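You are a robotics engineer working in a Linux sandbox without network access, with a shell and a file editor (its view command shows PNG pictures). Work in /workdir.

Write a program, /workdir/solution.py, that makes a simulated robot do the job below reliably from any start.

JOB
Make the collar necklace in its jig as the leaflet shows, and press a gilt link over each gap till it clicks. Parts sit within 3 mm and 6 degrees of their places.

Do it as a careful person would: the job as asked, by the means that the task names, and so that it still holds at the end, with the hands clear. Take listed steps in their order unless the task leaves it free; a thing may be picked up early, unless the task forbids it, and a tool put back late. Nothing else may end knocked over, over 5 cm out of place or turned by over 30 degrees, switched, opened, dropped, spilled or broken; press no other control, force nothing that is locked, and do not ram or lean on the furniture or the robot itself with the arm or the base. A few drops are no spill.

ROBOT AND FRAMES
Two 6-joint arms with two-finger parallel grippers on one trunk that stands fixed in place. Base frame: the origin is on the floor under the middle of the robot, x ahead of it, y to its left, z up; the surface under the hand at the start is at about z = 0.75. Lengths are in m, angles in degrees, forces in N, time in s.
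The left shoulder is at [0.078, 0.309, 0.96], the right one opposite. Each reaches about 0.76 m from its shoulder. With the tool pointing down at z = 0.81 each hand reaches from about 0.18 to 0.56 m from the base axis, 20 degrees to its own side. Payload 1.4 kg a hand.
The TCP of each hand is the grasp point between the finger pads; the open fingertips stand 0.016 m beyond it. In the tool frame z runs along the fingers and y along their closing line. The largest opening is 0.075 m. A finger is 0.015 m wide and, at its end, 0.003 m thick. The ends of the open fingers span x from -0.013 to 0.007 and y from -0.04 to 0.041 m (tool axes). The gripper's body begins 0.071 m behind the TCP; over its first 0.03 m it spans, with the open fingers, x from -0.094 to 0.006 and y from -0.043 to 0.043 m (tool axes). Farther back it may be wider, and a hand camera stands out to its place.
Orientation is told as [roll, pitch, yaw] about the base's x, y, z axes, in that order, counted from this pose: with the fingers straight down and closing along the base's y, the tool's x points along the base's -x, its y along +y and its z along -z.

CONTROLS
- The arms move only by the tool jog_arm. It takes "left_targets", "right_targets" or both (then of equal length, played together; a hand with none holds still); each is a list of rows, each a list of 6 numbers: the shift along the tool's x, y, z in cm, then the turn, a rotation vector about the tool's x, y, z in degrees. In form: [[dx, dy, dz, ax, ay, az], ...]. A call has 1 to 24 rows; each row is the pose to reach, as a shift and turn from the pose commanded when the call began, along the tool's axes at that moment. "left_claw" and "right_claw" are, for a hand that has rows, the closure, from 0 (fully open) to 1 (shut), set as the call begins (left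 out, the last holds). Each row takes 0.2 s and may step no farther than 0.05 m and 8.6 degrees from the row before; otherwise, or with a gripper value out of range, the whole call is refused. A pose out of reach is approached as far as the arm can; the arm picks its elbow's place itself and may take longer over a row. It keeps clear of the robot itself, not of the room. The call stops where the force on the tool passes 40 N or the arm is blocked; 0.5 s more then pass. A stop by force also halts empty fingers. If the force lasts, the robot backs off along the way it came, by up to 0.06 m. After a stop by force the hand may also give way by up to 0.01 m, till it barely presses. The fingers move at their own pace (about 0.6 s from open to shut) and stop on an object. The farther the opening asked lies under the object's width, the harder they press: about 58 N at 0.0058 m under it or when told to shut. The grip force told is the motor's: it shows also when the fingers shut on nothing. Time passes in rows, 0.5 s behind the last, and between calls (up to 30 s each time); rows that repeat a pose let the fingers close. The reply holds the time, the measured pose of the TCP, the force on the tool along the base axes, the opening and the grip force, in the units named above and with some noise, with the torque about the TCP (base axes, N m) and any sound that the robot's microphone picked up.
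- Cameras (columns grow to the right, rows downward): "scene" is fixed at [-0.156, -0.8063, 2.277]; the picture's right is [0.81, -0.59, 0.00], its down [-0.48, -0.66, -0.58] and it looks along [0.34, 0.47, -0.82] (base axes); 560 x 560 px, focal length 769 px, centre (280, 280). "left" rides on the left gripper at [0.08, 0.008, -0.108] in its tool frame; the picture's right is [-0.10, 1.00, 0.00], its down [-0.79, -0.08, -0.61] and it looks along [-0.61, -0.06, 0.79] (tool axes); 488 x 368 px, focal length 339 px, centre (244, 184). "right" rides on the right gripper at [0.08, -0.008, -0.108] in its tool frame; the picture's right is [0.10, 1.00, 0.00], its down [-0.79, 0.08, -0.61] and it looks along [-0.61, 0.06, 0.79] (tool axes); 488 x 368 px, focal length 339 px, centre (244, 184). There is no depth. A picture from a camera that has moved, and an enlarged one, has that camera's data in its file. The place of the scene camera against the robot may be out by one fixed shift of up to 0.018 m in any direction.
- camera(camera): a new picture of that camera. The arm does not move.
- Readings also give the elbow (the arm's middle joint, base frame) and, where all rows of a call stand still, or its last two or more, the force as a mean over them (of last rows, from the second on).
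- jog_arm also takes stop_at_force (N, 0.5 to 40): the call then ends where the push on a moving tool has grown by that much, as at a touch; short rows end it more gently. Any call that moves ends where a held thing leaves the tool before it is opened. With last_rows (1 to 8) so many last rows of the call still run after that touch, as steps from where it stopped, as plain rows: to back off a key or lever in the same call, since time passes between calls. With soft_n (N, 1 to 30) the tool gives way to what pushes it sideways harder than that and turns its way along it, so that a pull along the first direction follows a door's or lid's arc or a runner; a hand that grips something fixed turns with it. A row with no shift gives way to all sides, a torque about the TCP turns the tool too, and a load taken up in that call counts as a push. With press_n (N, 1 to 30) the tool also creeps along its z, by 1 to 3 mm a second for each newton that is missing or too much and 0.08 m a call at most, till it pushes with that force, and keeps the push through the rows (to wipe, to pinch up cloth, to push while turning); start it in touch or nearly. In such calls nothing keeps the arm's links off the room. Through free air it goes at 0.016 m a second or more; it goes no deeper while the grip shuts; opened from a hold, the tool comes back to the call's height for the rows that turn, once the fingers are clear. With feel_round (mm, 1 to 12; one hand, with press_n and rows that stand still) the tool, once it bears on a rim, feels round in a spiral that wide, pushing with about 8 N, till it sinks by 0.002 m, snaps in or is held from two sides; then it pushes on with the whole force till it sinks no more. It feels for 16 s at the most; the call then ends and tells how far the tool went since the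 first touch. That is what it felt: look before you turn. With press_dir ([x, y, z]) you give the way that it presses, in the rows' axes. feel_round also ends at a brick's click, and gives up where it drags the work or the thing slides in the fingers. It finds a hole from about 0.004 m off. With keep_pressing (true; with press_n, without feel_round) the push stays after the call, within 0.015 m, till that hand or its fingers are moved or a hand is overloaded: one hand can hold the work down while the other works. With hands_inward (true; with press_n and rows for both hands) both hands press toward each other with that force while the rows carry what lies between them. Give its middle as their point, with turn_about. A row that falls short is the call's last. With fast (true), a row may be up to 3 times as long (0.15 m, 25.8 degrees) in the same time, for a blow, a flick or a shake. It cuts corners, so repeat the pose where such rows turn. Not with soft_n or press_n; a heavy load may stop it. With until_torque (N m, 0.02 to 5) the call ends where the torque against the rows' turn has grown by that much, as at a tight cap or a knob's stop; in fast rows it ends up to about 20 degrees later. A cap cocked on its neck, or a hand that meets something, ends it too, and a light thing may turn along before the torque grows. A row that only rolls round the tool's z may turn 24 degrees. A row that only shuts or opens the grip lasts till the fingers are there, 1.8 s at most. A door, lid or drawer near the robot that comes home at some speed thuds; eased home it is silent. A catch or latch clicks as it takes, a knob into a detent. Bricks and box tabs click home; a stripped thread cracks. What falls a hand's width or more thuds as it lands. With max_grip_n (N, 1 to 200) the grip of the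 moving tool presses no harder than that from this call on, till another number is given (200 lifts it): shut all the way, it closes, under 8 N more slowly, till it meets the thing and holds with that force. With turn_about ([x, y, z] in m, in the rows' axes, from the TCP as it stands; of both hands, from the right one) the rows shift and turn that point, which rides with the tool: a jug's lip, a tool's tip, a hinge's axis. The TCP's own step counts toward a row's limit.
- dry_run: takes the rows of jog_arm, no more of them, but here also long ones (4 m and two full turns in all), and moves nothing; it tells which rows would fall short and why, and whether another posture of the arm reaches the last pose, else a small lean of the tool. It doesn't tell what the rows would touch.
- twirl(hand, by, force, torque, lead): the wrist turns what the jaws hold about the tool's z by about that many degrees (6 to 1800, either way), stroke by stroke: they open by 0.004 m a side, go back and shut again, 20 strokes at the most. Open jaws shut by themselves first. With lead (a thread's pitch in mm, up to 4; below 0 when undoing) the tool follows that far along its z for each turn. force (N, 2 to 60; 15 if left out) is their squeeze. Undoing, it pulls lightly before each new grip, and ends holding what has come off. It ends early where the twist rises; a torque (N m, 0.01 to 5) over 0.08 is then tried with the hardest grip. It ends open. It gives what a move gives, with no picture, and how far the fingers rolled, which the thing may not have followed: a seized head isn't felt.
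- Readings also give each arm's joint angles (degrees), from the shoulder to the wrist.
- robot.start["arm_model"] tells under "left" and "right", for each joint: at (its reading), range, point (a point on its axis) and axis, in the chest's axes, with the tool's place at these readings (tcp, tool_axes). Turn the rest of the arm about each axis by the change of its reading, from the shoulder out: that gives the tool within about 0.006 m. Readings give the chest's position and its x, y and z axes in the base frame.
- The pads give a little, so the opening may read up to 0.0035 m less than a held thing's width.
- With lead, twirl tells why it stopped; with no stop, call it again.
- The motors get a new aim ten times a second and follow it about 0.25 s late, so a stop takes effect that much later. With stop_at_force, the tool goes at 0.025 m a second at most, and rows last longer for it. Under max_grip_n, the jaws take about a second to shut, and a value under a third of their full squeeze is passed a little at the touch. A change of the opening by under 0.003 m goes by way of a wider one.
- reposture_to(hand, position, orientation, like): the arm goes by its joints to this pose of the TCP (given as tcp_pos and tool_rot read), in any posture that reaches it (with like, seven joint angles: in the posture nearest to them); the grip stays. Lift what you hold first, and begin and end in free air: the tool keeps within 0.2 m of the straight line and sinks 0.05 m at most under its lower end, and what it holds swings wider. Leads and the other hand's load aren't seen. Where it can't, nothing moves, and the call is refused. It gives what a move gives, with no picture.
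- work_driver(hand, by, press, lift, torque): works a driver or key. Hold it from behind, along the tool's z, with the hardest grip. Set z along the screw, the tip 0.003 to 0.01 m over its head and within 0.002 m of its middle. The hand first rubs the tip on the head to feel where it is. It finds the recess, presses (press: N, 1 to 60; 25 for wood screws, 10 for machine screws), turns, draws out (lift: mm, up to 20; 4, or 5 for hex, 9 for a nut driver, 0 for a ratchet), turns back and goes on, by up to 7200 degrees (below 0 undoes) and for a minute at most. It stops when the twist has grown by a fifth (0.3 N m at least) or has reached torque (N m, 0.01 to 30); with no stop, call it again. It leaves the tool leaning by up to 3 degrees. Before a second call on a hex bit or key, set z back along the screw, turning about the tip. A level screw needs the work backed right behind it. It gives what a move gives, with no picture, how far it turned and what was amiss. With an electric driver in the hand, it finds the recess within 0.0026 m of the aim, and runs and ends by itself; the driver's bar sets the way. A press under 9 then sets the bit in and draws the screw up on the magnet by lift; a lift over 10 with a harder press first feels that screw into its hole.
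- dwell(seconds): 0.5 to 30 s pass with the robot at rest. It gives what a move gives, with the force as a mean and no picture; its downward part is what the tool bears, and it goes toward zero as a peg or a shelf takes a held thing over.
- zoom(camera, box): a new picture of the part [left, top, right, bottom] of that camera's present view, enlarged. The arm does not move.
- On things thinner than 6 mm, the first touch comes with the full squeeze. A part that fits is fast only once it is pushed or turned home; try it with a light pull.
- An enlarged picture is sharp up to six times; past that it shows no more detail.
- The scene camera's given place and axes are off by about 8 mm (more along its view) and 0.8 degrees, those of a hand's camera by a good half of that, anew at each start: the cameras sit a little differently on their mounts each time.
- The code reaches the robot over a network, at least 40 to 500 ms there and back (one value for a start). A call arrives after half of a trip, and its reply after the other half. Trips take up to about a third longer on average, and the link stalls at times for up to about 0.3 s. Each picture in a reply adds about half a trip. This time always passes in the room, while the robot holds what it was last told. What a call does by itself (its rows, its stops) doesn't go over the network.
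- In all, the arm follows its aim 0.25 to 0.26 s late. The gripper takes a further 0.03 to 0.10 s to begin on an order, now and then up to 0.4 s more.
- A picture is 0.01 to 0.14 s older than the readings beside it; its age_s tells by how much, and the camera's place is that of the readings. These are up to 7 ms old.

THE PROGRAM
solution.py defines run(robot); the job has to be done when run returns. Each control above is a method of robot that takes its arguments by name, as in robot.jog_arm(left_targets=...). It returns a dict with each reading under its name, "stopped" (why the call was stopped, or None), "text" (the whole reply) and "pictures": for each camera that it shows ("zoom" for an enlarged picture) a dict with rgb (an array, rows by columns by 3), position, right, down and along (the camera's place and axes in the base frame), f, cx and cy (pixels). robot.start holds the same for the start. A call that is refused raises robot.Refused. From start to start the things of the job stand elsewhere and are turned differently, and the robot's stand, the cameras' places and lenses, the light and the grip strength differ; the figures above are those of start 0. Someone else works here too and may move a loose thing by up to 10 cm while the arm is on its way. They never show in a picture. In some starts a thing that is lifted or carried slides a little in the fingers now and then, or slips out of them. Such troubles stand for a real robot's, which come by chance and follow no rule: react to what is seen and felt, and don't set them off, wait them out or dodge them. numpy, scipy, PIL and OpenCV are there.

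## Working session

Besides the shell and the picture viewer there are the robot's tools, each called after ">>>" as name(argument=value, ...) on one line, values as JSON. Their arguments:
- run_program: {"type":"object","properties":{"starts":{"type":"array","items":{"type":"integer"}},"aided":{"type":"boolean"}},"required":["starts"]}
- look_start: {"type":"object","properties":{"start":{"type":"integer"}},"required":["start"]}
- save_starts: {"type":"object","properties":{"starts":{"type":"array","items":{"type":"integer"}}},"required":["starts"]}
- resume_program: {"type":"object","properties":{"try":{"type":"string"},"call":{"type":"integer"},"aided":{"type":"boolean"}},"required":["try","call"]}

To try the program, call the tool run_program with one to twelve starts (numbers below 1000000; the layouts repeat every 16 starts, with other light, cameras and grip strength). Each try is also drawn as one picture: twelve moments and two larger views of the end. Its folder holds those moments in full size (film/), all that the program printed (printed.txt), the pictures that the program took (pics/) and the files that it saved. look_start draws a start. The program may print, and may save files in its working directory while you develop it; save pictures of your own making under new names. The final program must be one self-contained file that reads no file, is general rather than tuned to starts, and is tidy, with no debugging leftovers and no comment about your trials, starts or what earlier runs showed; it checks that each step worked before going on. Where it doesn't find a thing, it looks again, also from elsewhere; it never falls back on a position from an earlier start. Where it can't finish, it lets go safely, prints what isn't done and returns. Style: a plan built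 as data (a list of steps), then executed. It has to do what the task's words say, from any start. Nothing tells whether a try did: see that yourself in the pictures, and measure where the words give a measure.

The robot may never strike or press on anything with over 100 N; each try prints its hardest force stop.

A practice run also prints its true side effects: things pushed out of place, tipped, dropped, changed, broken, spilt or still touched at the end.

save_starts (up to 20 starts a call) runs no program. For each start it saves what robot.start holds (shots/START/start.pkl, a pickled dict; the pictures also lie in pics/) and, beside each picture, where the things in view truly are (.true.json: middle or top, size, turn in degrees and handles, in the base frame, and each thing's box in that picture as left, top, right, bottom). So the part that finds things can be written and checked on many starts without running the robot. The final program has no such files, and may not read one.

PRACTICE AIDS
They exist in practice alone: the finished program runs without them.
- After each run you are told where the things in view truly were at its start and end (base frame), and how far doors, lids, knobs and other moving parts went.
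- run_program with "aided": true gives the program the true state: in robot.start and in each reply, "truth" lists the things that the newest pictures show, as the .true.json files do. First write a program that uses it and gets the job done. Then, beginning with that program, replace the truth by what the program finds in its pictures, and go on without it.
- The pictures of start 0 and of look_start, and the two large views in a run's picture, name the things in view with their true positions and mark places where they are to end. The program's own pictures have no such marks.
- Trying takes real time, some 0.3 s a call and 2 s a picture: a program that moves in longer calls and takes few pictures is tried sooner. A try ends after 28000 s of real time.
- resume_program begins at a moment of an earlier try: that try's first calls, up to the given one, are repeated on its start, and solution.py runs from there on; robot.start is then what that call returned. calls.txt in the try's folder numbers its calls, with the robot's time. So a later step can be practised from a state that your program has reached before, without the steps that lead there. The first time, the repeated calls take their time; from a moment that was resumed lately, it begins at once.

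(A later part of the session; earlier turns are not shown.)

```bash
cd /workdir && cat src/e_bench.py src/f_plan.py
```

```text
# ------------------------------------------------------------------------- getting to know the bench

class Part:
    """A plaque or link that has been found; bearing is that of its seat, once it sits there."""

    def __init__(self, kind, pose, bearing=None):
        self.kind, self.pose, self.bearing = kind, pose, bearing

    @property
    def place(self):
        return self.pose[:3, 3]

    @property
    def bottom(self):
        return np.vstack(self.solids)[:, Z].min()

    @property
    def solids(self):
        return [carried(self.pose, solid) for solid in SHAPES[self.kind].solids]

    def covers(self, point):
        outline = cv2.convexHull(np.float32(self.solids[0][:, :2] / MM))
        return cv2.pointPolygonTest(outline, tuple(point[:2] / MM), True) > -6


KIT = Counter(step.kind for step in PLAN if step.kind)
OVERLOOKS = [[(-0.08, -0.2), (0.08, -0.24), (0.08, -0.38), (-0.08, -0.36), (-0.07, 0.2), (0.06, 0.3), (-0.07, 0.36)],
             [(0, 0.45), (0.15, 0.3), (0.05, 0.15), (-0.15, 0), (0.03, 0), (0.15, -0.25), (0, -0.48)]]
LEAFLET = np.array([(x, y, z) for x, z in ((0.137, 0.76), (0.29, 1.02)) for y in (-0.185, 0.245)])


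class Bench:
    """Both arms, what is known of the things on the table, and the ways to find out more."""

    def __init__(self, robot):
        self.left, self.right = self.arms = Arm(robot, 'left', 1), Arm(robot, 'right', -1)
        self.parts = []
        self.hints = []  # places where a part has gone missing
        self.unfound = KIT  # what the last search has left missing
        self.active = None
        self.ground = None

    def relief(self, without=None):
        return self.ground.with_parts(part for part in self.parts if part is not without)

    def airspace(self):
        """The relief, raised to the height of any part that has not been found."""
        return self.ground.with_parts(self.parts, floor=BOARD_Z + 0.02)

    def park(self, arm):
        """Takes an arm up and out to its own side."""
        rest = np.array([60 * arm.side, -8, 108, 76, 0, 0]) * DEG
        if self.ground is None:
            arm.sweep(np.linspace(arm.aim, rest, 40))
        else:
            arm.travel(rest, self.airspace())

    def take_turn(self, arm):
        if self.active not in (None, arm):
            self.park(self.active)
        self.active = arm

    def calibrate(self):
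        for arm in self.arms:
            self.park(arm)
        for arm in self.arms:
            self.take_turn(arm)
            if not arm.sightings:
                self.first_sighting(arm)
            tried = [posture for posture, _, _ in arm.sightings]
            while (len(arm.sightings) < 11 or arm.mount is arm.told_mount) and len(tried) < 24:
                arm.calibrate()
                self.ground = Relief.of_bench(arm.base @ inv(arm.told_base))
                if len(arm.sightings) >= 4 and arm.mount is arm.told_mount:
                    self.find_fingers(arm)
                room = 0.06 if arm.mount is arm.told_mount else 0.03
                tips, _ = arm.viewpoints(JIG[:3, 3], self.ground, (0.22, 0.28, 0.35, 0.43), (5, 20, 35, 45, 55),
                                         (-30, 0, 30), 0.25, room)
                postures = arm.joints_for(tips)
                novelty = norm((postures[:, None] - tried) * [2.5, 1.5, 1, 1, 1, 0.6], axis=2).min(1)
                tried.append(postures[novelty.argmax()])
                arm.travel(tried[-1], self.ground)
                shot = arm.shoot()
                arm.note_sighting(shot, search_jig(shot, JIG, 0.06, np.arange(-10, 11, 5) * DEG))
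            if len(arm.sightings) < 7 or arm.mount is arm.told_mount:
                raise Setback(f'the {arm.name} camera does not show the jig and the fingers well enough')
            arm.calibrate()
            note(arm.name, mm(arm.errors.base), arm.errors.joints / DEG, np.std([mm(motion_between(JIG, arm.tip_at(q) @ arm.camera_mount @ K)) for q, K, _ in arm.sightings], 0))
        left, right = self.left.anchor, self.right.anchor
        place = shift(*(left + right) / 2) @ turn(Z, -np.arctan2(*left - right)) @ shift(-ANCHOR[X])
        self.left.robot_place = self.right.robot_place = place
        self.ground = Relief.of_bench(place)
        note('place', mm(motion_between(np.eye(4), place)))

    def first_sighting(self, arm):
        """Looks for the jig from high above the table ahead, and takes the colour balance from its wood."""
        for x, y in ((0.43, 0), (0.5, -0.08), (0.35, 0.08), (0.5, 0.15), (0.35, -0.15)):
            point = np.array([x, y, JIG_Z])
            tips, _ = arm.viewpoints(point, Relief(np.zeros(Relief.CELLS, np.float32)), (0.42, 0.46), (35, 42, 50),
                                     above=0.2)
            postures = arm.joints_for(tips)
            arm.sweep(np.linspace(arm.aim, postures[arm.ease(tips).argmax()], 40), opening=0.0)
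            shot = arm.shoot()
            fit = search_jig(shot, shift(*point), 0.16, np.arange(-20, 20, 5) * DEG)
            turned = [refine(fit.pose @ turn(Z, k * 40 * DEG), spread(5, 2), [shot], rim_edges, (1.5,))
                      for k in (0, 1, -1)]
            fit = max(turned, key=lambda f: f.matched - 0.5 * f.in_sight + 4 * (f is turned[0]))
            if arm.note_sighting(shot, fit):
                wood = sample(shot.rgb, shot.project(carried(fit.pose, level(circle(0.08, 99), 0)))[None])
                colour = np.median(wood[likeness('wood', wood) > 0.5], axis=0)
                arm.balance = np.array([1.11, 1, 0.77]) * colour[1] / colour
                arm.errors = arm.errors._replace(base=motion_between(arm.told_base, JIG @ inv(fit.pose) @ arm.told_base))
                return
        raise Setback(f'the {arm.name} camera does not find the jig')

    def find_fingers(self, arm):
        """Measures where the fingertips are in the camera, against the bright wood of the jig."""
        tips, views = arm.viewpoints(JIG[:3, 3], self.ground, (0.2, 0.22, 0.25, 0.3), (20, 30, 40, 50, 60),
                                     above=0.08, room=0.025)
        cost = norm(views, axis=1) / unit(views)[:, Z] ** 0.5
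        arm.travel(arm.joints_for(tips[cost.argmin()]), self.ground)
        shots = []
        for opening in (0.06, 0.04, 0.02):
            arm.set_jaws(opening)
            shot = arm.shoot(carried(arm.tip, np.array([[0, 0, -0.01]]))[0], 0.11)
            shot.pose, shot.free = arm.told_mount, np.ones_like(shot.free)
            shots.append(shot)

        def find_edges(shot, pose, reach):
            fingers = Shape(finger_solids(shot.opening, 1), None, None)
            return outline_edges(shot, pose, reach, 'finger', fingers, lambda p, _: p[:, Z] < pose[Z, 3] - 0.016)

        fit = refine(np.eye(4), spread(10, 0.01), shots, find_edges, (12, 8, 6, 4, 2, 1.5, 1, 0.6))
        if fit.matched > 0.6 * fit.in_sight:
            arm.mount = inv(fit.pose) @ arm.told_mount
        arm.set_jaws(0.0)

    # -- finding the parts

    def arm_near(self, point):
        """The arm that is best placed to look at a point, with the other one out of its way."""
        arm = min(self.arms, key=lambda a: norm((point - a.base[:3, 3])[:2]) - 0.1 * (a is self.active))
        self.take_turn(arm)
        return arm

    def go_look(self, arm, point, distances, slant, unlike=None):
        """Brings the camera to look at a point at about a slant, if asked from another side than an earlier shot."""
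        airspace = self.airspace()
        tips, views = arm.viewpoints(point, airspace, distances, (5, 15, 30, 45, 55), (-40, 0, 40), room=0.012)
        if not len(tips):
            raise Setback(f'the {arm.name} camera cannot be brought to look there')
        postures = arm.joints_for(tips)
        cost = abs(np.arccos(unit(views)[:, Z]) / DEG - slant) / 15 + 15 * norm(views, axis=1)
        cost += 0.5 * norm(postures - arm.aim, axis=1) + 0.3 * abs(postures[:, 4:]).sum(1)
        cost += 2 * ramp(arm.ease(tips), 10 * DEG, 2 * DEG)
        cost += 5 * self.relief().hides(np.tile(point + [0, 0, 0.012], (len(views), 1)), point + views)
        if unlike is not None:
            cost += 6 * ramp(unit(views) @ unit(unlike.eye - point), 0.75, 1)
        arm.travel(postures[cost.argmin()], airspace, opening=0.0)

    def close_ups(self, point, width=0.14):
        """Two enlarged pictures of a place, from different sides."""
        arm, shots = self.arm_near(point), []
        for slant in (15, 45):
            self.go_look(arm, point, (0.2, 0.24, 0.28, 0.34), slant, *shots)
            shots.append(arm.shoot(point, width))
        return shots

    def forget(self, part):
        self.parts.remove(part)
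        self.hints.append(part.place[:2])

    def discount_known(self, shots):
        """Forgets the loose parts that are no longer in their places, and blanks the known ones in the shots."""
        for part in list(self.parts):
            shares = [colour_share(part.kind, part.pose, shot, self.ground.hides) for shot in shots]
            if part.bearing is None and max((s for s in shares if s is not None), default=1) < 0.3:
                note('gone', part.kind, part.pose[:3, 3] / MM, shares)
                self.forget(part)
        self.blank_known(shots)

    def blank_known(self, shots):
        """Seated parts stay in view unless their like is sought, since something may have fallen on them."""
        for shot, part in itertools.product(shots, self.parts):
            if part.bearing is None or part.kind in self.missing():
                shot.blank(*part.solids)

    def examine(self, kind, point):
        """Looks closely for a part near a point, and adds it to the known ones."""
        shots = self.close_ups(point)
        self.discount_known(shots)
        relief = self.relief()
        spot = np.r_[point[:2], np.percentile(relief.height(point + level(circle(0.012), 0)), 30)]
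        fit = recognise(kind, spot, shots, relief)
        note('examine', kind, (point / MM).round(), versus(kind, fit))
        if fit.share > 0.58 and fit.matched > 62:
            self.parts.append(Part(kind, fit.pose))

    def missing(self):
        return KIT - Counter(part.kind for part in self.parts)

    def search(self, places):
        """Looks over some places from high up, then closely at whatever may be a missing part."""
        shots = []
        for point in level(np.array(places), BOARD_Z):
            arm = self.arm_near(point)
            self.go_look(arm, point, (0.38, 0.44), 15)
            shots.append(arm.shoot())
            shots[-1].blank(LEAFLET)
        self.discount_known(shots)
        for kind in (*PAINTS, 'white', 'link'):
            leads = likely_spots(kind, shots, self.ground, self.hints) if self.missing()[kind] else []
            leads = [lead for lead in leads if not any(part.covers(lead) for part in self.parts if part.bearing is None)]
            del leads[self.missing()[kind] + 3:]
            while best := range(min(self.missing()[kind], len(leads))):
                self.examine(kind, leads.pop(min(best, key=lambda i: norm(leads[i] - self.active.tip[:3, 3]))))
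            self.blank_known(shots)
        self.unfound = self.missing()

    def survey(self):
        """Checks that the known parts are still in their places, and finds the others."""
        for places in OVERLOOKS * 2:
            self.search(places)
            if not self.missing():
                break


# ------------------------------------------------------------------------------------ choosing moves

# One pick and place: grasp is an index into GRASPS, spare what the jaws open beyond the part's
# width, and goal where the part is let go: its seat if final, else a place to take it anew from.
# With a skew the hand comes at the part askew, and its closing jaws turn the part by that angle.
Move = namedtuple('Move', 'cost part arm grasp spare goal final skew', defaults=(0.0,))
SPARES = (14 * MM, 8 * MM)
RELEASE_SPARE = 6 * MM
HOVER = 0.032
REGRASP_COST = 6


def access_costs(arm, grasps, poses, relief, spare):
    """For each pose of a part and each grasp: how awkward the hand's place is; inf if it cannot be there."""
    costs = np.full((len(poses), len(grasps.tip)), np.inf, np.float32)
    upward = np.einsum('pi,gij->pgj', poses[:, Z, :3], grasps.tip[:, :3, :3])
    downward = (upward[..., Z] < -0.5) & (abs(upward[..., Y]) < 0.65)
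    for width in np.unique(grasps.width):
        open_above = abs(poses[:, Z, X, None]) < (0.3 if width == LINK_SIZE[Z] else np.inf)  # between the pegs
        pose, grasp = np.nonzero(downward & open_above & (grasps.width == width))
        tips = poses[pose] @ grasps.tip[grasp]
        keep = relief.gap(carried(tips, HAND_CORNERS + [0, width / 2, 0])).min(1) > 0
        keep[keep] = arm.ease(tips[keep]) > 3 * DEG
        pose, grasp, tips = pose[keep], grasp[keep], tips[keep]
        low_and_high = shift(z=[[0], [HOVER]]) @ tips
        ease = arm.ease(low_and_high).min(0)
        tight, loose = (np.minimum(*(hand_gap(relief, tips, width + s, margin) for s in (0, spare))) for margin in (1, 4))
        tight = np.minimum(tight, arm.body_gap(relief, low_and_high, width + spare).min(0) - 0.01)
        cost = ramp(tight, 2 * MM, 0) + 1.5 * ramp(loose, 0, -2 * MM) + 1.5 * ramp(ease, 15 * DEG, 3 * DEG)
        cost += 25 * ramp(tight, 0.5 * MM, -MM) + grasps.cost[grasp] / 2
        costs[pose, grasp] = np.where((tight > -MM) & (ease > 3 * DEG), cost, np.inf)
    return costs


def seating_costs(arm, kind, seats, relief):
    """As access_costs(); a link is best held with its pegs in view, a plaque with no finger beside a neighbour."""
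    tips = GRASPS[kind].tip
    lean = np.arcsin(tips[:, Z, X].clip(-1, 1)) / DEG + (22 if kind == 'link' else 5)
    crowding = 0 if kind == 'link' else 8 * abs(tips[:, X, Y])
    return access_costs(arm, GRASPS[kind], seats, relief, RELEASE_SPARE) + (lean / 20) ** 2 + crowding


def thinned(poses, distance):
    kept = []
    for pose in poses:
        if all(norm(pose[:2, 3] - other[:2, 3]) > distance for other in kept):
            kept.append(pose)
    return np.array(kept).reshape(-1, 4, 4)


def stopovers(part, relief):
    """Ways to put a part down on a free place: the poses it rests in, and those to let it go in, with their risks."""
    kind, upended = part.kind, abs(part.pose[Z, X]) > 0.5
    x, y = grid((-0.135, -0.1, -0.07, 0, 0.07), np.outer(np.arange(0.11, 0.34, 0.025), (1, -1)).ravel())
    places = np.r_[JIG[None][:kind != 'link'], shift(x, y, BOARD_Z)]
    room = 28 if kind == 'link' else 42

    def crowding(poses):
        distances = norm(poses[:, None, :3, 3] - np.reshape(relief.loose, (-1, 3)), axis=2).min(1, initial=1)
        return 4 * ramp(distances / MM, room + 35, room + 10)

    places = places[relief.gap(places[:, :3, 3], room) > -MM]
    places = thinned(places[np.argsort(crowding(places) > 1, kind='stable')], 0.09)
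    places = (places[:, None] @ turn(Z, np.arange(0, 360, 30) * DEG)).reshape(-1, 4, 4)
    faces = {90: (0, 12, 22), -90: (0, -12, -22), 180: (0,)} if kind == 'link' else {0: (0, -10, 10, -20, 20)}
    for roll, leans in faces.items():
        ways = [(lying(kind, roll + lean), (lean / 15) ** 2) for lean in leans]
        if upended:  # it is left to fall over; from its pegs it falls on to a side
            ways += [(lying(kind, start, rise), 3 if start == roll else 6) for start in {roll, 0} for rise in (-45, 45)]
        yield places @ lying(kind, roll), [(places @ way, risk + crowding(places)) for way, risk in ways]
    if kind == 'link':
        slots = shift(*grid(SLOT_XS, np.arange(SLOT_YS[0] + 0.02, SLOT_YS[1] - 0.019, 0.01)), RAIL_Z)
        ends = carried(slots, np.array([(0, -0.012, 0), (0, 0.012, 0)]))
        slots = thinned(slots[relief.gap(ends, 16).min(1) > -MM], 0.055)
        slots = (slots[:, None] @ shift(z=LINK_SIZE[Z] / 2) @ turn(Z, [np.pi / 2, -np.pi / 2])).reshape(-1, 4, 4)
        yield slots, [(slots @ shift(z=-6 * MM) @ turn(X, lean * DEG) @ shift(z=9 * MM), (lean / 16) ** 2 + crowding(slots))
                      for lean in range(-30, 31, 10)]


def direct_move(arms, part, seat, relief, penalties):
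    """The cheapest way to take a part straight to its seat; also the costs of its two halves for each arm and grasp."""
    seats = seat @ turn(Z, [0, np.pi] if part.kind == 'link' else [0])
    picks = np.array([[access_costs(arm, GRASPS[part.kind], part.pose[None], relief, spare)[0] + rank for arm in arms]
                      for rank, spare in enumerate(SPARES)]) + penalties
    puts = np.array([seating_costs(arm, part.kind, seats, relief) for arm in arms]).swapaxes(0, 1)
    return cheapest_move(arms, part, picks, puts, seats, True), picks, puts.min(0)


def cheapest_move(arms, part, picks, puts, goals, final):
    total = picks.min(0) + puts.min(0)
    arm, grasp = np.unravel_index(total.argmin(), total.shape)
    return Move(total.min(), part, arms[arm], grasp, SPARES[picks[:, arm, grasp].argmin()],
                goals[puts[:, arm, grasp].argmin()], final)


def next_move(arms, part, seat, relief, penalties):
    """The first move of the cheapest way to a part's seat, with up to four stopovers."""
    direct, picks, onward = direct_move(arms, part, seat, relief, penalties)
    if direct.cost < REGRASP_COST:
        return direct

    def costs(poses, spare):
        return np.stack([access_costs(arm, GRASPS[part.kind], poses, relief, spare) for arm in arms], 1)

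    goals, puts, retakes = [], [], []
    for rests, releases in stopovers(part, relief):
        retake = costs(rests, SPARES[0])
        for poses, risk in releases:
            goals.append(poses)
            puts.append(costs(poses, RELEASE_SPARE) + risk[:, None, None] + REGRASP_COST)
            retakes.append(retake)
    goals, puts, retakes = (np.concatenate(column) for column in (goals, puts, retakes))
    if not len(goals):
        return direct
    for _ in range(4):
        by_stopover = puts + (retakes + onward).min((1, 2), keepdims=True)
        onward = np.minimum(onward, by_stopover.min(0))
    return min(direct, cheapest_move(arms, part, picks, by_stopover, goals, False), key=lambda move: move.cost)
```

```bash
cd /workdir && cat src/g_job.py src/z_dev.py; sed -n 60,85p src/b_vision.py
```

```text
# ------------------------------------------------------------------------------------ doing the work

GRIP_FORCE = 25
TRIES = 8


class Job(Bench):
    """The actions of the plan."""

    def __init__(self, robot):
        super().__init__(robot)
        self.troubles = (Setback, robot.Refused, ValueError, cv2.error)
        self.held = None  # the part in the active hand, with its pose in the tip's frame
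        self.taken = None  # its pose there when it was taken, or when it was last seen to have slid
        self.last_move = None
        self.penalties = {kind: np.zeros((2, len(grasps.tip))) for kind, grasps in GRASPS.items()}

    def loose(self, kind):
        """The known parts of a kind that are not yet seated, the last seen first."""
        return [part for part in reversed(self.parts) if part.kind == kind and part.bearing is None]

    def seated(self, bearing):
        return next((part for part in self.parts if part.bearing == bearing), None)

    @property
    def clicks(self):
        return sum(arm.clicks for arm in self.arms)

    @property
    def fast_links(self):
        return self.clicks - sum(arm.pops for arm in self.arms)

    # -- taking and putting down

    def choose(self, kind, bearing):
        """The next move toward a seat; a part that lies loose on the jig is dealt with first."""
        goal = seat_of(kind, bearing) @ toe_in(kind)
        lengthwise = GRASPS[kind].width > 1.5 * SHAPES[kind].size[Y]

        def plan(planner, part, skew=0.0):
            penalties = self.penalties[kind] + np.where(lengthwise & (skew != 0), np.inf, 0)
            return planner(self.arms, Part(kind, yawed(part.pose, skew)), goal, self.relief(part), penalties)

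        parts = sorted(self.loose(kind), key=lambda p: (norm(p.place[:2]) > JIG_RADIUS, plan(direct_move, p)[0].cost))
        for skew, part in itertools.product(np.array([0, 15, -15, 30, -30, 45, -45]) * DEG, parts):
            move = plan(next_move, part, skew)._replace(part=part, skew=skew)
            if np.isfinite(move.cost):
                note('MOVE', kind, bearing, describe(move))
                return move
        for part in self.loose(kind):
            self.forget(part)
        raise Setback('no such part was found within reach')

    def pick(self, move):
        """Looks at the part once more from just above it, takes it and checks how it sits in the fingers."""
        arm, part = move.arm, move.part
        grasp, width, _ = (column[move.grasp] for column in GRASPS[part.kind])
        tip, self.last_move = yawed(part.pose, move.skew) @ grasp, move
        up = unit(UP - tip[:3, Y] * tip[Z, Y])
        self.take_turn(arm)
        arm.calibrate()
        arm.take_up_aim()
        arm.travel(arm.joints_for(shift(*up * HOVER) @ tip), self.airspace(), width + move.spare)
        shot = arm.shoot(part.place, 0.12)
        self.forget(part)
        self.discount_known([shot])
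        fit = fit_part(part.kind, part.pose, spread((3, 3, 1), (0.3, 0.3, 3)), [shot], hidden=self.relief().hides)
        note('hover', mm(motion_between(part.pose, fit.pose)), versus(part.kind, fit))
        if fit.share < 0.55:
            raise Setback('the part is no longer where it was')
        part.pose = yawed(fit.pose, move.skew)
        tip = part.pose @ grasp
        arm.settle(shift(*up * 0.012) @ tip, move.spare / MM / 6, 3, tries=4)
        arm.settle(tip, 1.3, 0.8)
        note('at grasp', mm(motion_between(tip, arm.tip)))
        if norm(motion_between(tip, arm.tip)[:3]) > 3 * MM:
            raise Setback('something keeps the fingers from the part')
        arm.set_jaws(0.0, max_grip_n=GRIP_FORCE)
        note('gripped', round(arm.opening / MM, 1), mm(motion_between(tip, arm.tip)))
        if abs(arm.opening - width) > 4.5 * MM:
            arm.set_jaws(width + move.spare)
            raise Setback('the fingers did not close on the part as meant')
        self.taken = inv(arm.tip) @ part.pose
        self.taken[Y, 3] = inv(grasp)[Y, 3]
        self.held = Part(part.kind, self.taken)
        arm.slide(shift(*up * HOVER) @ tip, 8 * MM)
        self.check_hold(0.1)

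    def check_hold(self, width):
        """Measures how the held part sits in the fingers; gives the picture, with the part blanked."""
        arm, kind, before = self.active, self.held.kind, self.taken
        if arm.opening < 4 * MM:
            raise Setback('the part has slipped out of the fingers')
        shot = arm.shoot((arm.tip @ before)[:3, 3], width)
        views = [shot.seen_from(shot.tip)]
        fit = fit_part(kind, before, spread((1, 0.5, 1), (1, 2, 1)), views, (2.5, 2, 1.3, 1))
        for enough, turns in ((0.85, [0, -15, 15]), (0.5, [-35, 35])):
            if fit.share < enough:  # it may have slid, or turned between the pads
                slid = max((fit_part(kind, guess, spread((3, 0.5, 3), (1, 5, 1)), views, (7, 5, 3, 2, 1.3, 1))
                            for guess in turn(Y, np.array(turns) * DEG) @ before),
                           key=lambda f: f.matched * (1 - 0.3 * norm(motion_between(before, f.pose)[3:])))
                if slid.matched > fit.matched and slid.share > fit.share + 0.13:
                    fit, self.taken = slid, slid.pose
        note('hold', mm(motion_between(before, fit.pose)), versus(kind, fit._replace(pose=shot.tip @ fit.pose)))
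        if fit.share < 0.3:
            raise Setback('the part is not seen in the fingers')
        self.held.pose = fit.pose
        shot.blank(*Part(kind, shot.tip @ fit.pose).solids)
        return shot

    def tip_for(self, goal):
        """The hand's pose that puts the held part at a goal, a little tilted if the hand cannot be there otherwise."""
        arm, relief, middle = self.active, self.relief(), shift(*self.held.place)
        for tilt in np.array([0, 2, -2, 4, -4, 6, -6]) * DEG:
            tip = goal @ inv(self.held.pose) @ middle @ turn(Y, tilt) @ inv(middle)
            gap = min(hand_gap(relief, tip, arm.opening, 0), arm.body_gap(relief, tip, arm.opening))
            if arm.ease(tip) > 0 and gap > -2.5 * MM:
                return tip
        raise Setback('the part has slid too far in the fingers')

    def carry_over(self, tip):
        arm = self.active
        arm.travel(arm.joints_for(shift(z=HOVER) @ tip), self.airspace(), load=np.vstack(self.held.solids))

    def let_go(self):
        """Eases off, opens as wide as there is room for and lifts the hand."""
        arm, relief = self.active, self.relief()
        arm.ease_off()
        roomy = hand_gap(relief, shift(z=MM) @ arm.tip, arm.opening + SPARES[0], 1) > 0
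        arm.set_jaws(arm.opening + (SPARES[0] if roomy else RELEASE_SPARE))
        self.held = None
        self.hints.append(arm.tip[:2, 3])
        arm.rise(HOVER)

    def put_aside(self, goal):
        """Puts the held part down with the hand turned as planned, and sees how it has come to lie."""
        arm, meant = self.active, Part(self.held.kind, goal)
        planned = goal @ GRASPS[meant.kind].tip[self.last_move.grasp]
        self.carry_over(planned)
        with contextlib.suppress(Setback):
            self.check_hold(0.1)
        actual = Part(meant.kind, planned @ self.held.pose)
        tip = shift(*(meant.place - actual.place)[:2], meant.bottom - actual.bottom) @ planned
        slotted = meant.kind == 'link' and goal[Z, Z] > 0.7 and self.ground.height(meant.place, 4) - meant.bottom > 3 * MM
        arm.settle(shift(z=9 * MM) @ tip, 0.8, 1.5)
        if slotted:
            arm.wiggle_down(shift(z=-MM) @ tip, 3 * MM * np.cross(goal[:3, X], UP))
        else:
            arm.slide(shift(z=-MM) @ tip, 2 * MM)
        self.let_go()
        self.examine(meant.kind, meant.place)

    def fetch(self, kind, bearing):
        """Brings a part over its seat, taking it anew on the way if the hand cannot seat it otherwise."""
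        for _ in range(8):
            if self.missing() - self.unfound and self.hints:
                self.search([self.hints[-1] + offset for offset in circle(0.05, 3)])
            if not self.loose(kind):
                self.survey()
            self.hints = []
            move = self.choose(kind, bearing)
            self.pick(move)
            if move.final:
                self.carry_over(self.tip_for(move.goal))
                return move.goal
            self.put_aside(move.goal)
        raise Setback('the part could not be turned the right way')

    # -- seating

    def jig_in(self, shot):
        """The shift and turn by which a shot shows the jig, with its plaques, away from where it is thought to be."""
        relief, plaques = self.relief(), [part for part in self.parts if part.bearing in POCKETS]

        def find_edges(shot, pose, reach):
            def hidden(test):
                return lambda points, eye: test(carried(JIG @ inv(pose), points), eye)

            found = [rim_edges(shot, pose, reach, hidden(relief.hides))]
            for part in plaques:
                local = inv(JIG) @ part.pose
                edges = outline_edges(shot, pose @ local, reach, part.kind, SHAPES[part.kind],
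                                      hidden(relief.hides_in_pocket))
                found.append(edges._replace(points=carried(local, edges.points)))
            return Edges(*(np.concatenate(column) for column in zip(*found)))

        fit = refine(JIG, spread((2, 2, 1), (0.2, 0.2, 0.5)), [shot], find_edges, (5, 3, 2, 1.2, 1))
        note('jig', mm(motion_between(JIG, fit.pose)), round(fit.matched), fit.in_sight)
        self.active.note_sighting(shot, fit)
        return fit.pose @ inv(JIG)

    def jig_views(self, point, width=0.22):
        return [shot.seen_from(self.jig_in(shot)) for shot in self.close_ups(point, width)]

    def line_up(self, goal, way_in):
        """Brings the held part to the start of its way in, by a picture of it and the jig; gives the hand's last pose."""
        arm = self.active
        arm.slide(shift(*way_in[:2], HOVER) @ goal @ inv(self.held.pose))
        tip = self.jig_in(self.check_hold(0.18)) @ self.tip_for(goal)
        arm.settle(shift(*way_in) @ tip, 0.8, 1.2)
        note('over', mm(motion_between(shift(*way_in) @ tip, arm.tip)))
        return tip

    def sits(self, kind, bearing, shots):
        """Whether shots show a part in its seat, and the fit that says so."""
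        seat, corners = seat_of(kind, bearing), SHAPES[kind].solids[0]
        fit = fit_part(kind, seat, spread(3, 5), shots, hidden=self.relief(self.seated(bearing)).hides_in_pocket)
        note('SEAT', mm(motion_between(np.eye(4), inv(seat) @ fit.pose)), versus(kind, fit))
        out_by = norm(carried(fit.pose, corners) - carried(seat, corners), axis=1).max()
        return fit.share > 0.5 and out_by < (3.5 if kind == 'link' else 2.2) * MM, fit

    def confirm_seat(self, kind, bearing):
        """Looks from two sides at the part that was let go at a seat, and notes where it is."""
        seat = seat_of(kind, bearing)
        sits, fit = self.sits(kind, bearing, self.jig_views(seat[:3, 3]))
        if sits:
            self.parts.append(Part(kind, seat, bearing))
            return
        if fit.share > 0.7:
            self.parts.append(Part(kind, fit.pose))
        else:
            self.examine(kind, seat[:3, 3])
        raise Setback('the part does not sit in its place')

    def lay(self, kind, bearing):
        """Sets a plaque's inner edge down inside its pocket, slides it home and lets the outer edge fall."""
        goal, seat = self.fetch(kind, bearing), seat_of(kind, bearing)
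        arm, sideways, outward = self.active, seat[:3, X], seat[:3, Y]
        tip = self.line_up(goal, 4 * MM * outward + [0, 0, 5 * MM])
        arm.slide(shift(*4 * MM * outward[:2], -2.5 * MM) @ tip, 2 * MM)
        note('down', mm(motion_between(shift(*4 * MM * outward) @ tip, arm.tip)))
        shove = np.outer([0, 0, 0.2, 0.2, -0.2, -0.2, 0, 0], sideways) - np.outer([0, 0.3, 0.7, 1, 1, 1, 1, 1], outward)
        for newtons in (1.9, 3.2):
            if (tip - arm.tip)[:3, 3] @ outward < MM:
                arm.push(tip, newtons * (shove - [0, 0, 0.6]))
        self.let_go()
        self.confirm_seat(kind, bearing)

    def inspect(self):
        """Looks over all the plaques, and lays anew any that has left its pocket."""
        shots = self.jig_views(JIG[:3, 3], 0.3)
        for bearing, kind in POCKETS.items():
            if self.seated(bearing) and not self.sits(kind, bearing, shots)[0]:
                self.forget(self.seated(bearing))
                self.confirm_seat(kind, bearing)
            if not self.seated(bearing):
                self.lay(kind, bearing)

    def feel_holes(self, tip, ahead):
        """Lowers the held link, brushing its pegs lightly to and fro over the holes; tells whether they went in."""
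        arm, rows = self.active, np.arange(24)
        arm.wiggle_down(shift(z=3 * MM) @ tip, 2.5 * MM * ahead)
        note('down', mm(motion_between(tip, arm.tip)))
        if arm.tip[Z, 3] - tip[Z, 3] > 4 * MM:
            sway = np.interp(rows, (0, 12, 22), (0.1, 0.7, 0))
            arm.push(shift(z=6 * MM) @ tip, np.c_[sway * np.cos(rows), sway * np.sin(rows), -0.7 - 0.04 * rows])
        return arm.tip[Z, 3] - tip[Z, 3] < 5.4 * MM

    def press_home(self, clicks):
        """Presses down, harder each time, until more than so many clicks have been heard."""
        arm, start = self.active, self.active.tip
        for depth in (0.02, 0.035):
            if self.clicks == clicks:
                arm.slide(shift(z=-depth) @ start, 4 * MM)
                note('pressed', mm(motion_between(start, arm.tip)))

    def tamp(self, bearing):
        """Presses with the shut fingers on a link that sits in its holes."""
        seat = seat_of('link', bearing)
        costs = np.array([access_costs(arm, TAMPS, seat[None], self.relief(), 0)[0] for arm in self.arms])
        if not np.isfinite(costs.min()):
            raise Setback('neither hand can press on the link')
        which, way = np.unravel_index(costs.argmin(), costs.shape)
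        arm, tip = self.arms[which], seat @ TAMPS.tip[way]
        note('tamp', bearing, arm.name, costs.min())
        self.take_turn(arm)
        arm.travel(arm.joints_for(shift(z=0.02) @ tip), self.airspace(), 0.0)
        arm.settle(self.jig_in(arm.shoot(seat[:3, 3], 0.18)) @ tip, 0.9, 1.5)
        self.press_home(self.clicks)
        arm.ease_off()
        arm.rise(HOVER)

    def join(self, kind, bearing):
        """Puts a link's pegs into the holes beside a gap and presses it till it clicks."""
        if self.seated(bearing):
            return
        goal, clicks, fast = self.fetch(kind, bearing), self.clicks, self.fast_links
        ahead = unit(self.active.tip[:3, X] * [1, 1, 0])  # the way in which the camera judges worst
        for offset in np.array([0, 2, -2, 0.7, -0.7]) * MM:
            tip = self.line_up(shift(*offset * ahead) @ goal, (0, 0, PEG_LENGTH + 2 * MM))
            if self.feel_holes(tip, ahead) or self.clicks > clicks:
                break
        else:
            raise Setback('the pegs do not find the holes')
        self.press_home(clicks)
        self.let_go()
        if self.fast_links > fast:
            self.parts.append(Part(kind, seat_of(kind, bearing), bearing))
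            return
        self.confirm_seat(kind, bearing)
        for _ in range(2):
            if self.fast_links <= fast:
                self.tamp(bearing)
        if self.clicks == clicks:
            self.forget(self.seated(bearing))
            self.examine(kind, goal[:3, 3])
            raise Setback('the link does not click')

    def secure(self):
        """Presses the links again, one after the other, as long as one has been heard to come out."""
        gaps = [step.bearing for step in PLAN if step.action == 'join']
        for gap in gaps:
            if self.fast_links < len(gaps):
                self.tamp(gap)
        if self.fast_links < len(gaps):
            raise Setback('a link has come out and does not click again')

    def withdraw(self):
        self.take_turn(None)

    # -- setbacks

    def recover(self):
        """Empties the hand after a setback; a part that is still held goes back to where it came from."""
        arm, move = self.active, self.last_move
        if self.held:
            arm.ease_off()
            if arm.opening > 4 * MM:
                self.put_aside(move.part.pose)
            else:
                self.held = None
                self.hints.append(arm.tip[:2, 3])
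        if move:
            tips = GRASPS[move.part.kind].tip
            alike = norm((tips - tips[move.grasp])[:, :3, :3], axis=(1, 2)) < 0.15
            self.penalties[move.part.kind][self.arms.index(move.arm), alike] += 2
        self.last_move = None

    def carry_out(self, step):
        """Tries a step until it has worked; tells whether it has."""
        for _ in range(TRIES):
            try:
                self.recover()
                getattr(self, step.action)(*(value for value in step[1:] if value is not None))
                self.last_move = None
                return True
            except self.troubles as trouble:
                note('SETBACK', *step, trouble, '' if isinstance(trouble, Setback) else traceback.format_exc())
                print(f'{in_words(step)}: {trouble}')
        return False


def in_words(step):
    return ' '.join(str(value) for value in step if value is not None)


def run(robot):
    job = Job(robot)
    for index, step in enumerate(PLAN):
        note(job, step)
        if not job.carry_out(step):
            print('Not done:', '; '.join(in_words(undone) for undone in PLAN[index:-1]))
            job.carry_out(PLAN[-1])
            return
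    print('Done: nine plaques lie in their pockets and nine links have clicked.')
# ===== DEV LOGGING
import pickle, time, traceback
np.set_printoptions(linewidth=200, suppress=True, precision=1)
LOG = dict(calls=[], shots=[], notes=[], fits=[], states=[])
def mm(v): return np.r_[v[:3] / MM, v[3:] / DEG]
import re
JS={0:(.461,0),1:(.461,-.05),2:(.361,-.1),3:(.511,0),4:(.461,-.1),5:(.511,0),6:(.411,0),7:(.511,-.05),8:(.461,.05),9:(.361,-.05),10:(.411,0),11:(.511,.05),12:(.461,.05),13:(.461,0),14:(.511,-.05)}
G = {}; CAP = 1700
def jigpos():
    b = G['job']; J = np.r_[-(b.left.errors.base[:2] + b.right.errors.base[:2]) / 2, 0]
    return ((J - [.011, 0, 0]) / .05).round() * .05 + [.011, 0, 0]
def versus(kind, fit):
    T = fit.pose; P = (T @ shift(z=-.004 * (kind == 'link')))[:3, 3]
    s = f"share {fit.share:.2f}/{fit.in_sight} at {(T[:3, 3] / MM).round(1)} tilt {np.arccos(T[2, 2].clip(-1, 1)) / DEG:.0f}"
    tr = [t for t in G['spy'].truth or [] if ('link' if kind == 'link' else 'plaque') in t['name']]
    if tr:
        t = min(tr, key=lambda t: norm(t['centre'] - jigpos() - P)); m = 180 if kind == 'link' else 360
        s += f" err {((P + jigpos() - t['centre']) / MM).round(1)} yaw {(np.arctan2(T[1, 0], T[0, 0]) / DEG - t['yaw'] + 20 * T[2, 2] * (kind == 'link') + m / 2) % m - m / 2:.1f} truetilt {t['tilt']}"
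    return s
def describe(m):
    g = GRASPS[m.part.kind]; a, b = m.part.pose @ g.tip[m.grasp], m.goal @ g.tip[m.grasp]
    return f"from {(m.part.place / MM).round()} up {m.part.pose[2, 2]:.2f} cost {m.cost:.1f} {m.arm.name} g{m.grasp} w{g.width[m.grasp] / MM:.0f}+{m.spare / MM:.0f} p{np.arcsin(a[2, 0]) / DEG:.0f}>{np.arcsin(b[2, 0]) / DEG:.0f} " + (f'SKEW{m.skew / DEG:.0f} ' if m.skew else '') + ('final' if m.final else f"via {(m.goal[:3, 3] / MM).round()} up {m.goal[2, 2]:.2f}")
def snapshot(job):
    return dict(arms=[{k: (tuple(v) if k == 'errors' else v) for k, v in vars(a).items() if k != 'robot'} for a in job.arms],
                parts=[dict(vars(p)) for p in job.parts], active=job.active and job.active.name,
                rest={k: v for k, v in vars(job).items() if k not in ('arms', 'left', 'right', 'parts', 'active', 'ground', 'held', 'robot', 'troubles', 'last_move')})
def note(*a):
    if isinstance(a[0], Job):
        G['job'] = a[0]; LOG['states'].append((len(LOG['calls']), tuple(a[1]), pickle.dumps(snapshot(a[0]))))
        a = ('STEP', *a[1], 'cpu', round(time.process_time()))
    if isinstance(a[0], dict):
        odd = [l for l in a[0]['text'].split('\n') if not re.match('clock|left_|right_|chest|truth|\\w+ joints allow|stopped|stops so far', l)]
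        if not odd and not a[0]['stopped']: return
        a = ('REPLY', a[0]['stopped'], odd, a[0][a[1].name + '_wrist_force'])
    LOG['notes'].append(f"[{len(LOG['calls'])}/{len(LOG['shots'])}] " + ' '.join(str(x) for x in a))
class Spy:
    def __init__(s, robot):
        s.robot = robot; s.start = robot.start; s.Refused = robot.Refused; LOG['start'] = robot.start; s.truth = robot.start.get('truth'); G['spy'] = s
    def __getattr__(s, name):
        def call(**k):
            assert len(LOG['calls']) < CAP
            r = getattr(s.robot, name)(**k)
            if r.get('truth'): s.truth = r['truth']
            LOG['calls'].append((name, k, {a: b for a, b in r.items() if a != 'pictures'})); s.last = r
            return r
        return call
_shot_init = Shot.__init__
def _init(s, picture, posture, tip, mount, opening, balance):
    _shot_init(s, picture, posture, tip, mount, opening, balance); s.index = len(LOG['shots'])
    p = dict(picture); p['rgb'] = cv2.imencode('.png', picture['rgb'])[1]
    LOG['shots'].append((p, tip, mount, opening, balance, len(LOG['calls'])))
Shot.__init__ = _init
_refine = refine
def refine(guess, doubt, shots, find_edges, reaches_mm):
    f = _refine(guess, doubt, shots, find_edges, reaches_mm)
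    import sys
    fr = sys._getframe(1); kind = fr.f_locals.get('kind') if fr.f_code.co_name == 'fit_part' else None
    who = (fr.f_back if kind else fr).f_code.co_name
    LOG['fits'].append(dict(who=who, kind=kind, shots=[s.index for s in shots], cams=[s.pose for s in shots], guess=guess, pose=f.pose, matched=f.matched, n=f.in_sight))
    return f
def dump():
    pickle.dump(LOG, open('log.pkl', 'wb')); open('notes.txt', 'w').write(re.sub(' +', ' ', '\n'.join(LOG['notes'])) + '\n')
def run(robot):
    try: main(Spy(robot))
    except Exception: note(traceback.format_exc()); print(traceback.format_exc()[-400:])
    finally: dump()
    """High on the jig's pale wood and low on its rims, with or without a sheen."""
    return (rgb[..., 1] - 0.88 * rgb[..., 2]).clip(0) + 8


def likeness(kind, rgb):
    """How much colours look like those of a kind of thing, from 0 to 1."""
    hue, saturation, value = np.moveaxis(cv2.cvtColor(rgb, cv2.COLOR_RGB2HSV), -1, 0)
    saturation = saturation * value / (value + 8)
    if kind == 'white':
        return ramp(rgb.min(-1), 95, 150) * ramp(saturation, 0.26, 0.14)
    if kind == 'finger':
        return ramp(value, 170, 110) * ramp(rgb[..., 0] - rgb[..., 2], 45, 20)
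    if kind == 'link':
        saturation = (rgb[..., 1] - rgb[..., 2]) / (rgb[..., 1] + 8)
    middle, width, pale, full = {
        'red': (5, 14, 0.3, 0.5), 'green': (135, 28, 0.2, 0.4), 'blue': (238, 16, 0.25, 0.45),
        'yellow': (57, 12, 0.28, 0.48), 'link': (50, 17, 0.28, 0.46), 'wood': (35, 20, 0.1, 0.2)}[kind]
    return ramp(abs((hue - middle + 180) % 360 - 180), width + 7, width) * ramp(saturation, pale, full)


def patch_likeness(kind, rgb):
    """As likeness(), but gilt has to be redder than yellow paint."""
    redness = (rgb[..., 0] - rgb[..., 1]) / (np.ptp(rgb, axis=-1) + 1)
    return likeness(kind, rgb) * (ramp(redness, 0.03, 0.2).clip(0.35) if kind == 'link' else 1)
```

```bash
cd /workdir/runs && for s in 21 20 8; do echo == $s; grep -n -B8 -A10 SETBACK 020_start$s/notes.txt | cut -c1-190; done
```

```text
== 21
160-[393/122] hover [-0.5 -1.4 0.2 -0.1 0. 0.3] share 1.00/148 at [-50.2 222.3 763.7] tilt 0 err [-2.2 -0.7 0.7] yaw 0.4 truetilt 0
161-[395/122] at grasp [-0.2 -0.1 0.2 0.2 -0.1 -0.1]
162-[396/122] gripped 33.1 [-0.4 0. 0.3 0.2 0. 0.1]
163-[398/123] hold [-0.1 0.1 0.6 -0. -0.5 -0.4] share 0.99/106 at [-51.7 222.9 793.7] tilt 1 err [-2.7 -1.1 -0.3] yaw -0.3 truetilt 0
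164-[400/124] hold [-0. 0.1 0.4 0. -0.1 -0.3] share 1.00/104 at [-134.6 110.2 795.7] tilt 1 err [-1.6 -0.8 -0.3] yaw 0.2 truetilt 0
165-[409/126] examine yellow [-135. 110. 763.] share 1.00/314 at [-136.5 109.6 763.9] tilt 0 err [-2.5 0.6 0.9] yaw 0.4 truetilt 0
166-[409/126] MOVE yellow -20 from [-136. 110. 764.] up 1.00 cost 3.1 right g32 w34+14 p-35>-35 final
167-[414/127] hover [ 2.1 2.1 0.5 0. -0. -0.4] share 0.02/149 at [-134.4 111.7 764.4] tilt 0 err [-18.4 -49.3 1.4] yaw -6.0 truetilt 0
168:[414/127] SETBACK lay yellow -20 the part is no longer where it was 
169-[422/130] spots yellow [[48, -117, 160]]
170-[426/132] examine yellow [-118. 160. 768.] share 1.00/336 at [-117.5 160.5 763.5] tilt 0 err [-1.5 -0.5 0.5] yaw 0.1 truetilt 0
171-[426/132] MOVE yellow -20 from [-117. 160. 763.] up 1.00 cost 5.6 right g31 w34+14 p-40>-40 final
172-[431/133] hover [ 1.2 1.1 -0.1 0.3 0.1 0.2] share 0.98/149 at [-116.3 161.6 763.3] tilt 0 err [-0.3 0.6 0.3] yaw 0.3 truetilt 0
173-[433/133] at grasp [ 0.4 -0.7 -0.2 -0.3 -0. -0.1]
174-[434/133] gripped 33.1 [ 0.8 -0.1 -0.2 -0.2 -0. -0.1]
175-[436/134] hold [ 0.2 -0.1 1.1 0.2 -0.7 0. ] share 0.94/101 at [-117.7 160.5 789.4] tilt 1 err [-0.7 1.5 -0.6] yaw 0.2 truetilt 0
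176-[439/135] hold [ 0.7 -0.2 0.4 0.2 -0.8 0.2] share 0.66/99 at [ 75.1 -29.9 807.3] tilt 6 err [ 2.1 0.1 -0.7] yaw -0.2 truetilt 6
177-[439/135] jig [ 1.3 -0. -0.1 0.1 0.1 -0.1] 298 322
178-[441/135] over [ 0.3 -0.7 -0.6 -0.1 0. 0. ]
== 20
246-[599/164] jig [-0.4 0.6 -0.4 0. -0. -0.3] 306 340
247-[600/164] over [-0.2 -0. 0.7 0.4 -0.2 -0. ]
248-[601/164] down [ 0.3 -0.3 3.8 0. -0.1 -0.2]
249-[602/164] REPLY None ['heard: snap'] [-3.1, -2.3, 7.5]
250-[602/164] pressed [ 0.4 0.1 -4.1 0.1 -0.3 0. ]
251-[605/164] STEP join link 0 cpu 117
252-[605/164] MOVE link 0 from [ 35. -237. 771.] up 1.00 cost 1.3 right g519 w29+14 p-25>-25 final
253-[608/165] hover [-3.8 1.8 -0.6 0. -0. -0.2] share 0.51/56 at [ 31.5 -235. 770.8] tilt 0 err [-141.5 -25. 8.8] yaw 44.4 truetilt 0
254:[608/165] SETBACK join link 0 the part is no longer where it was 
255-[614/168] spots link [[48, 36, -235]]
256-[618/170] examine link [ 36. -236. 768.] share 0.94/115 at [ 36.8 -237.7 771.2] tilt 0 err [-136.2 -27.7 9.2] yaw 45.3 truetilt 0
257-[618/170] MOVE link 0 from [ 37. -238. 771.] up 1.00 cost 1.9 right g509 w29+14 p-35>-35 final
258-[621/171] hover [-0.8 0.3 0.5 -0. -0. 0.3] share 0.98/55 at [ 36. -237.5 771.7] tilt 0 err [-137. -27.5 9.7] yaw 45.5 truetilt 0
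259-[624/171] at grasp [ 0.6 0.4 -0.1 -0.1 -0.1 -0. ]
260-[625/171] gripped 28.1 [ 0.4 0.3 -0.2 -0.1 0. -0.1]
261-[627/172] hold [-0.2 -0.2 -0.7 0. -1.5 0.1] share 0.94/53 at [ 33.3 -237.3 804.1] tilt 1 err [-139.7 -27.3 42.1] yaw 45.6 truetilt 0
262-[630/173] hold [-0.2 -0.1 -0.5 -0.2 -2.3 0.4] share 0.93/52 at [ 76.9 0.6 818.1] tilt 1 err [ 18. -48.4 31.1] yaw -40.3 truetilt 0
263-[630/173] jig [-0.3 0.4 -0.4 0.2 -0.1 -0.4] 298 316
264-[634/173] over [-0.4 -0.4 -0.7 -0.1 0.1 -0.1]
== 8
245-[510/149] hold [ 0. -0. -0.7 0. -2.5 -0. ] share 0.93/52 at [ 164.4 -211.1 791.1] tilt 2 err [ 1.4 -1. 0.1] yaw 0.6 truetilt 1
246-[512/150] hold [ 0.3 -0. 0.3 -0. -1. 0.1] share 0.94/52 at [ -29.2 -185.8 804.6] tilt 1 err [ 1.9 0.2 -0.4] yaw 0.1 truetilt 0
247-[522/152] examine link [ -30. -185. 776.] share 0.97/126 at [ -30.6 -186.9 772.7] tilt 0 err [-0.6 -0.9 0.7] yaw 0.2 truetilt 0
248-[522/152] MOVE link -40 from [ -31. -187. 773.] up 1.00 cost 2.0 left g506 w29+14 p-35>-35 final
249-[526/153] hover [-0.6 0.3 0.3 0. -0. -0.2] share 0.95/56 at [ -31.2 -186.5 773. ] tilt 0 err [-1.2 -0.5 1. ] yaw -0.0 truetilt 0
250-[531/153] at grasp [ 0.1 0.2 0.4 -0.1 -0. -0. ]
251-[532/153] gripped 27.9 [-0.6 1.6 -0.7 0.3 0.2 -0.1]
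252-[534/154] hold [ 0.8 0. -4.8 -0. -5.8 -0. ] share 0.97/48 at [ -34.3 -185.5 807.8] tilt 6 err [-3.8 -0.5 1.8] yaw -1.0 truetilt 0
253:[534/154] SETBACK join link -40 the part has slid too far in the fingers 
254-[537/155] hold [-0.1 0.1 0.6 -0. 1. -0.1] share 0.96/48 at [ -32.7 -187. 811. ] tilt 5 err [-3.3 -0. 1. ] yaw -0.8 truetilt 0
255-[550/157] examine link [ -31. -187. 773.] share 0.94/129 at [ -24.7 -189.4 778.6] tilt 0 err [-0.7 -0.4 -0.4] yaw 0.5 truetilt 0
256-[550/157] MOVE link -40 from [ -25. -189. 779.] up 1.00 cost 2.3 right g796 w12+14 p-30>-30 final
257-[553/158] hover [0.9 0.4 0.3 0. 0. 0.2] share 0.97/67 at [ -23.9 -189. 778.9] tilt 0 err [ 0.1 -0. -0.1] yaw 0.6 truetilt 0
258-[555/158] at grasp [-0.2 -0.1 -0.2 -0. -0.1 -0.1]
259-[556/158] gripped 10.9 [-0.9 -0.6 -0.6 -0. 0.2 -0.2]
260-[558/159] hold [ 0.5 0. 0.2 -0.2 -1.2 0.1] share 1.00/33 at [ -25. -189.1 810.8] tilt 1 err [ 1. -0. -0.2] yaw 0.6 truetilt 1
261-[561/160] hold [ 0.5 0. 0.3 0.1 -0.9 0. ] share 0.78/33 at [ 58.6 -48.8 817.7] tilt 0 err [ 0.6 1.2 -1.3] yaw -0.1 truetilt 1
262-[561/160] jig [ 1.3 0.6 -0.7 0.2 -0.2 0.2] 315 351
263-[562/160] over [ 0.2 -0.5 0.7 -0.1 -0.1 0. ]
```

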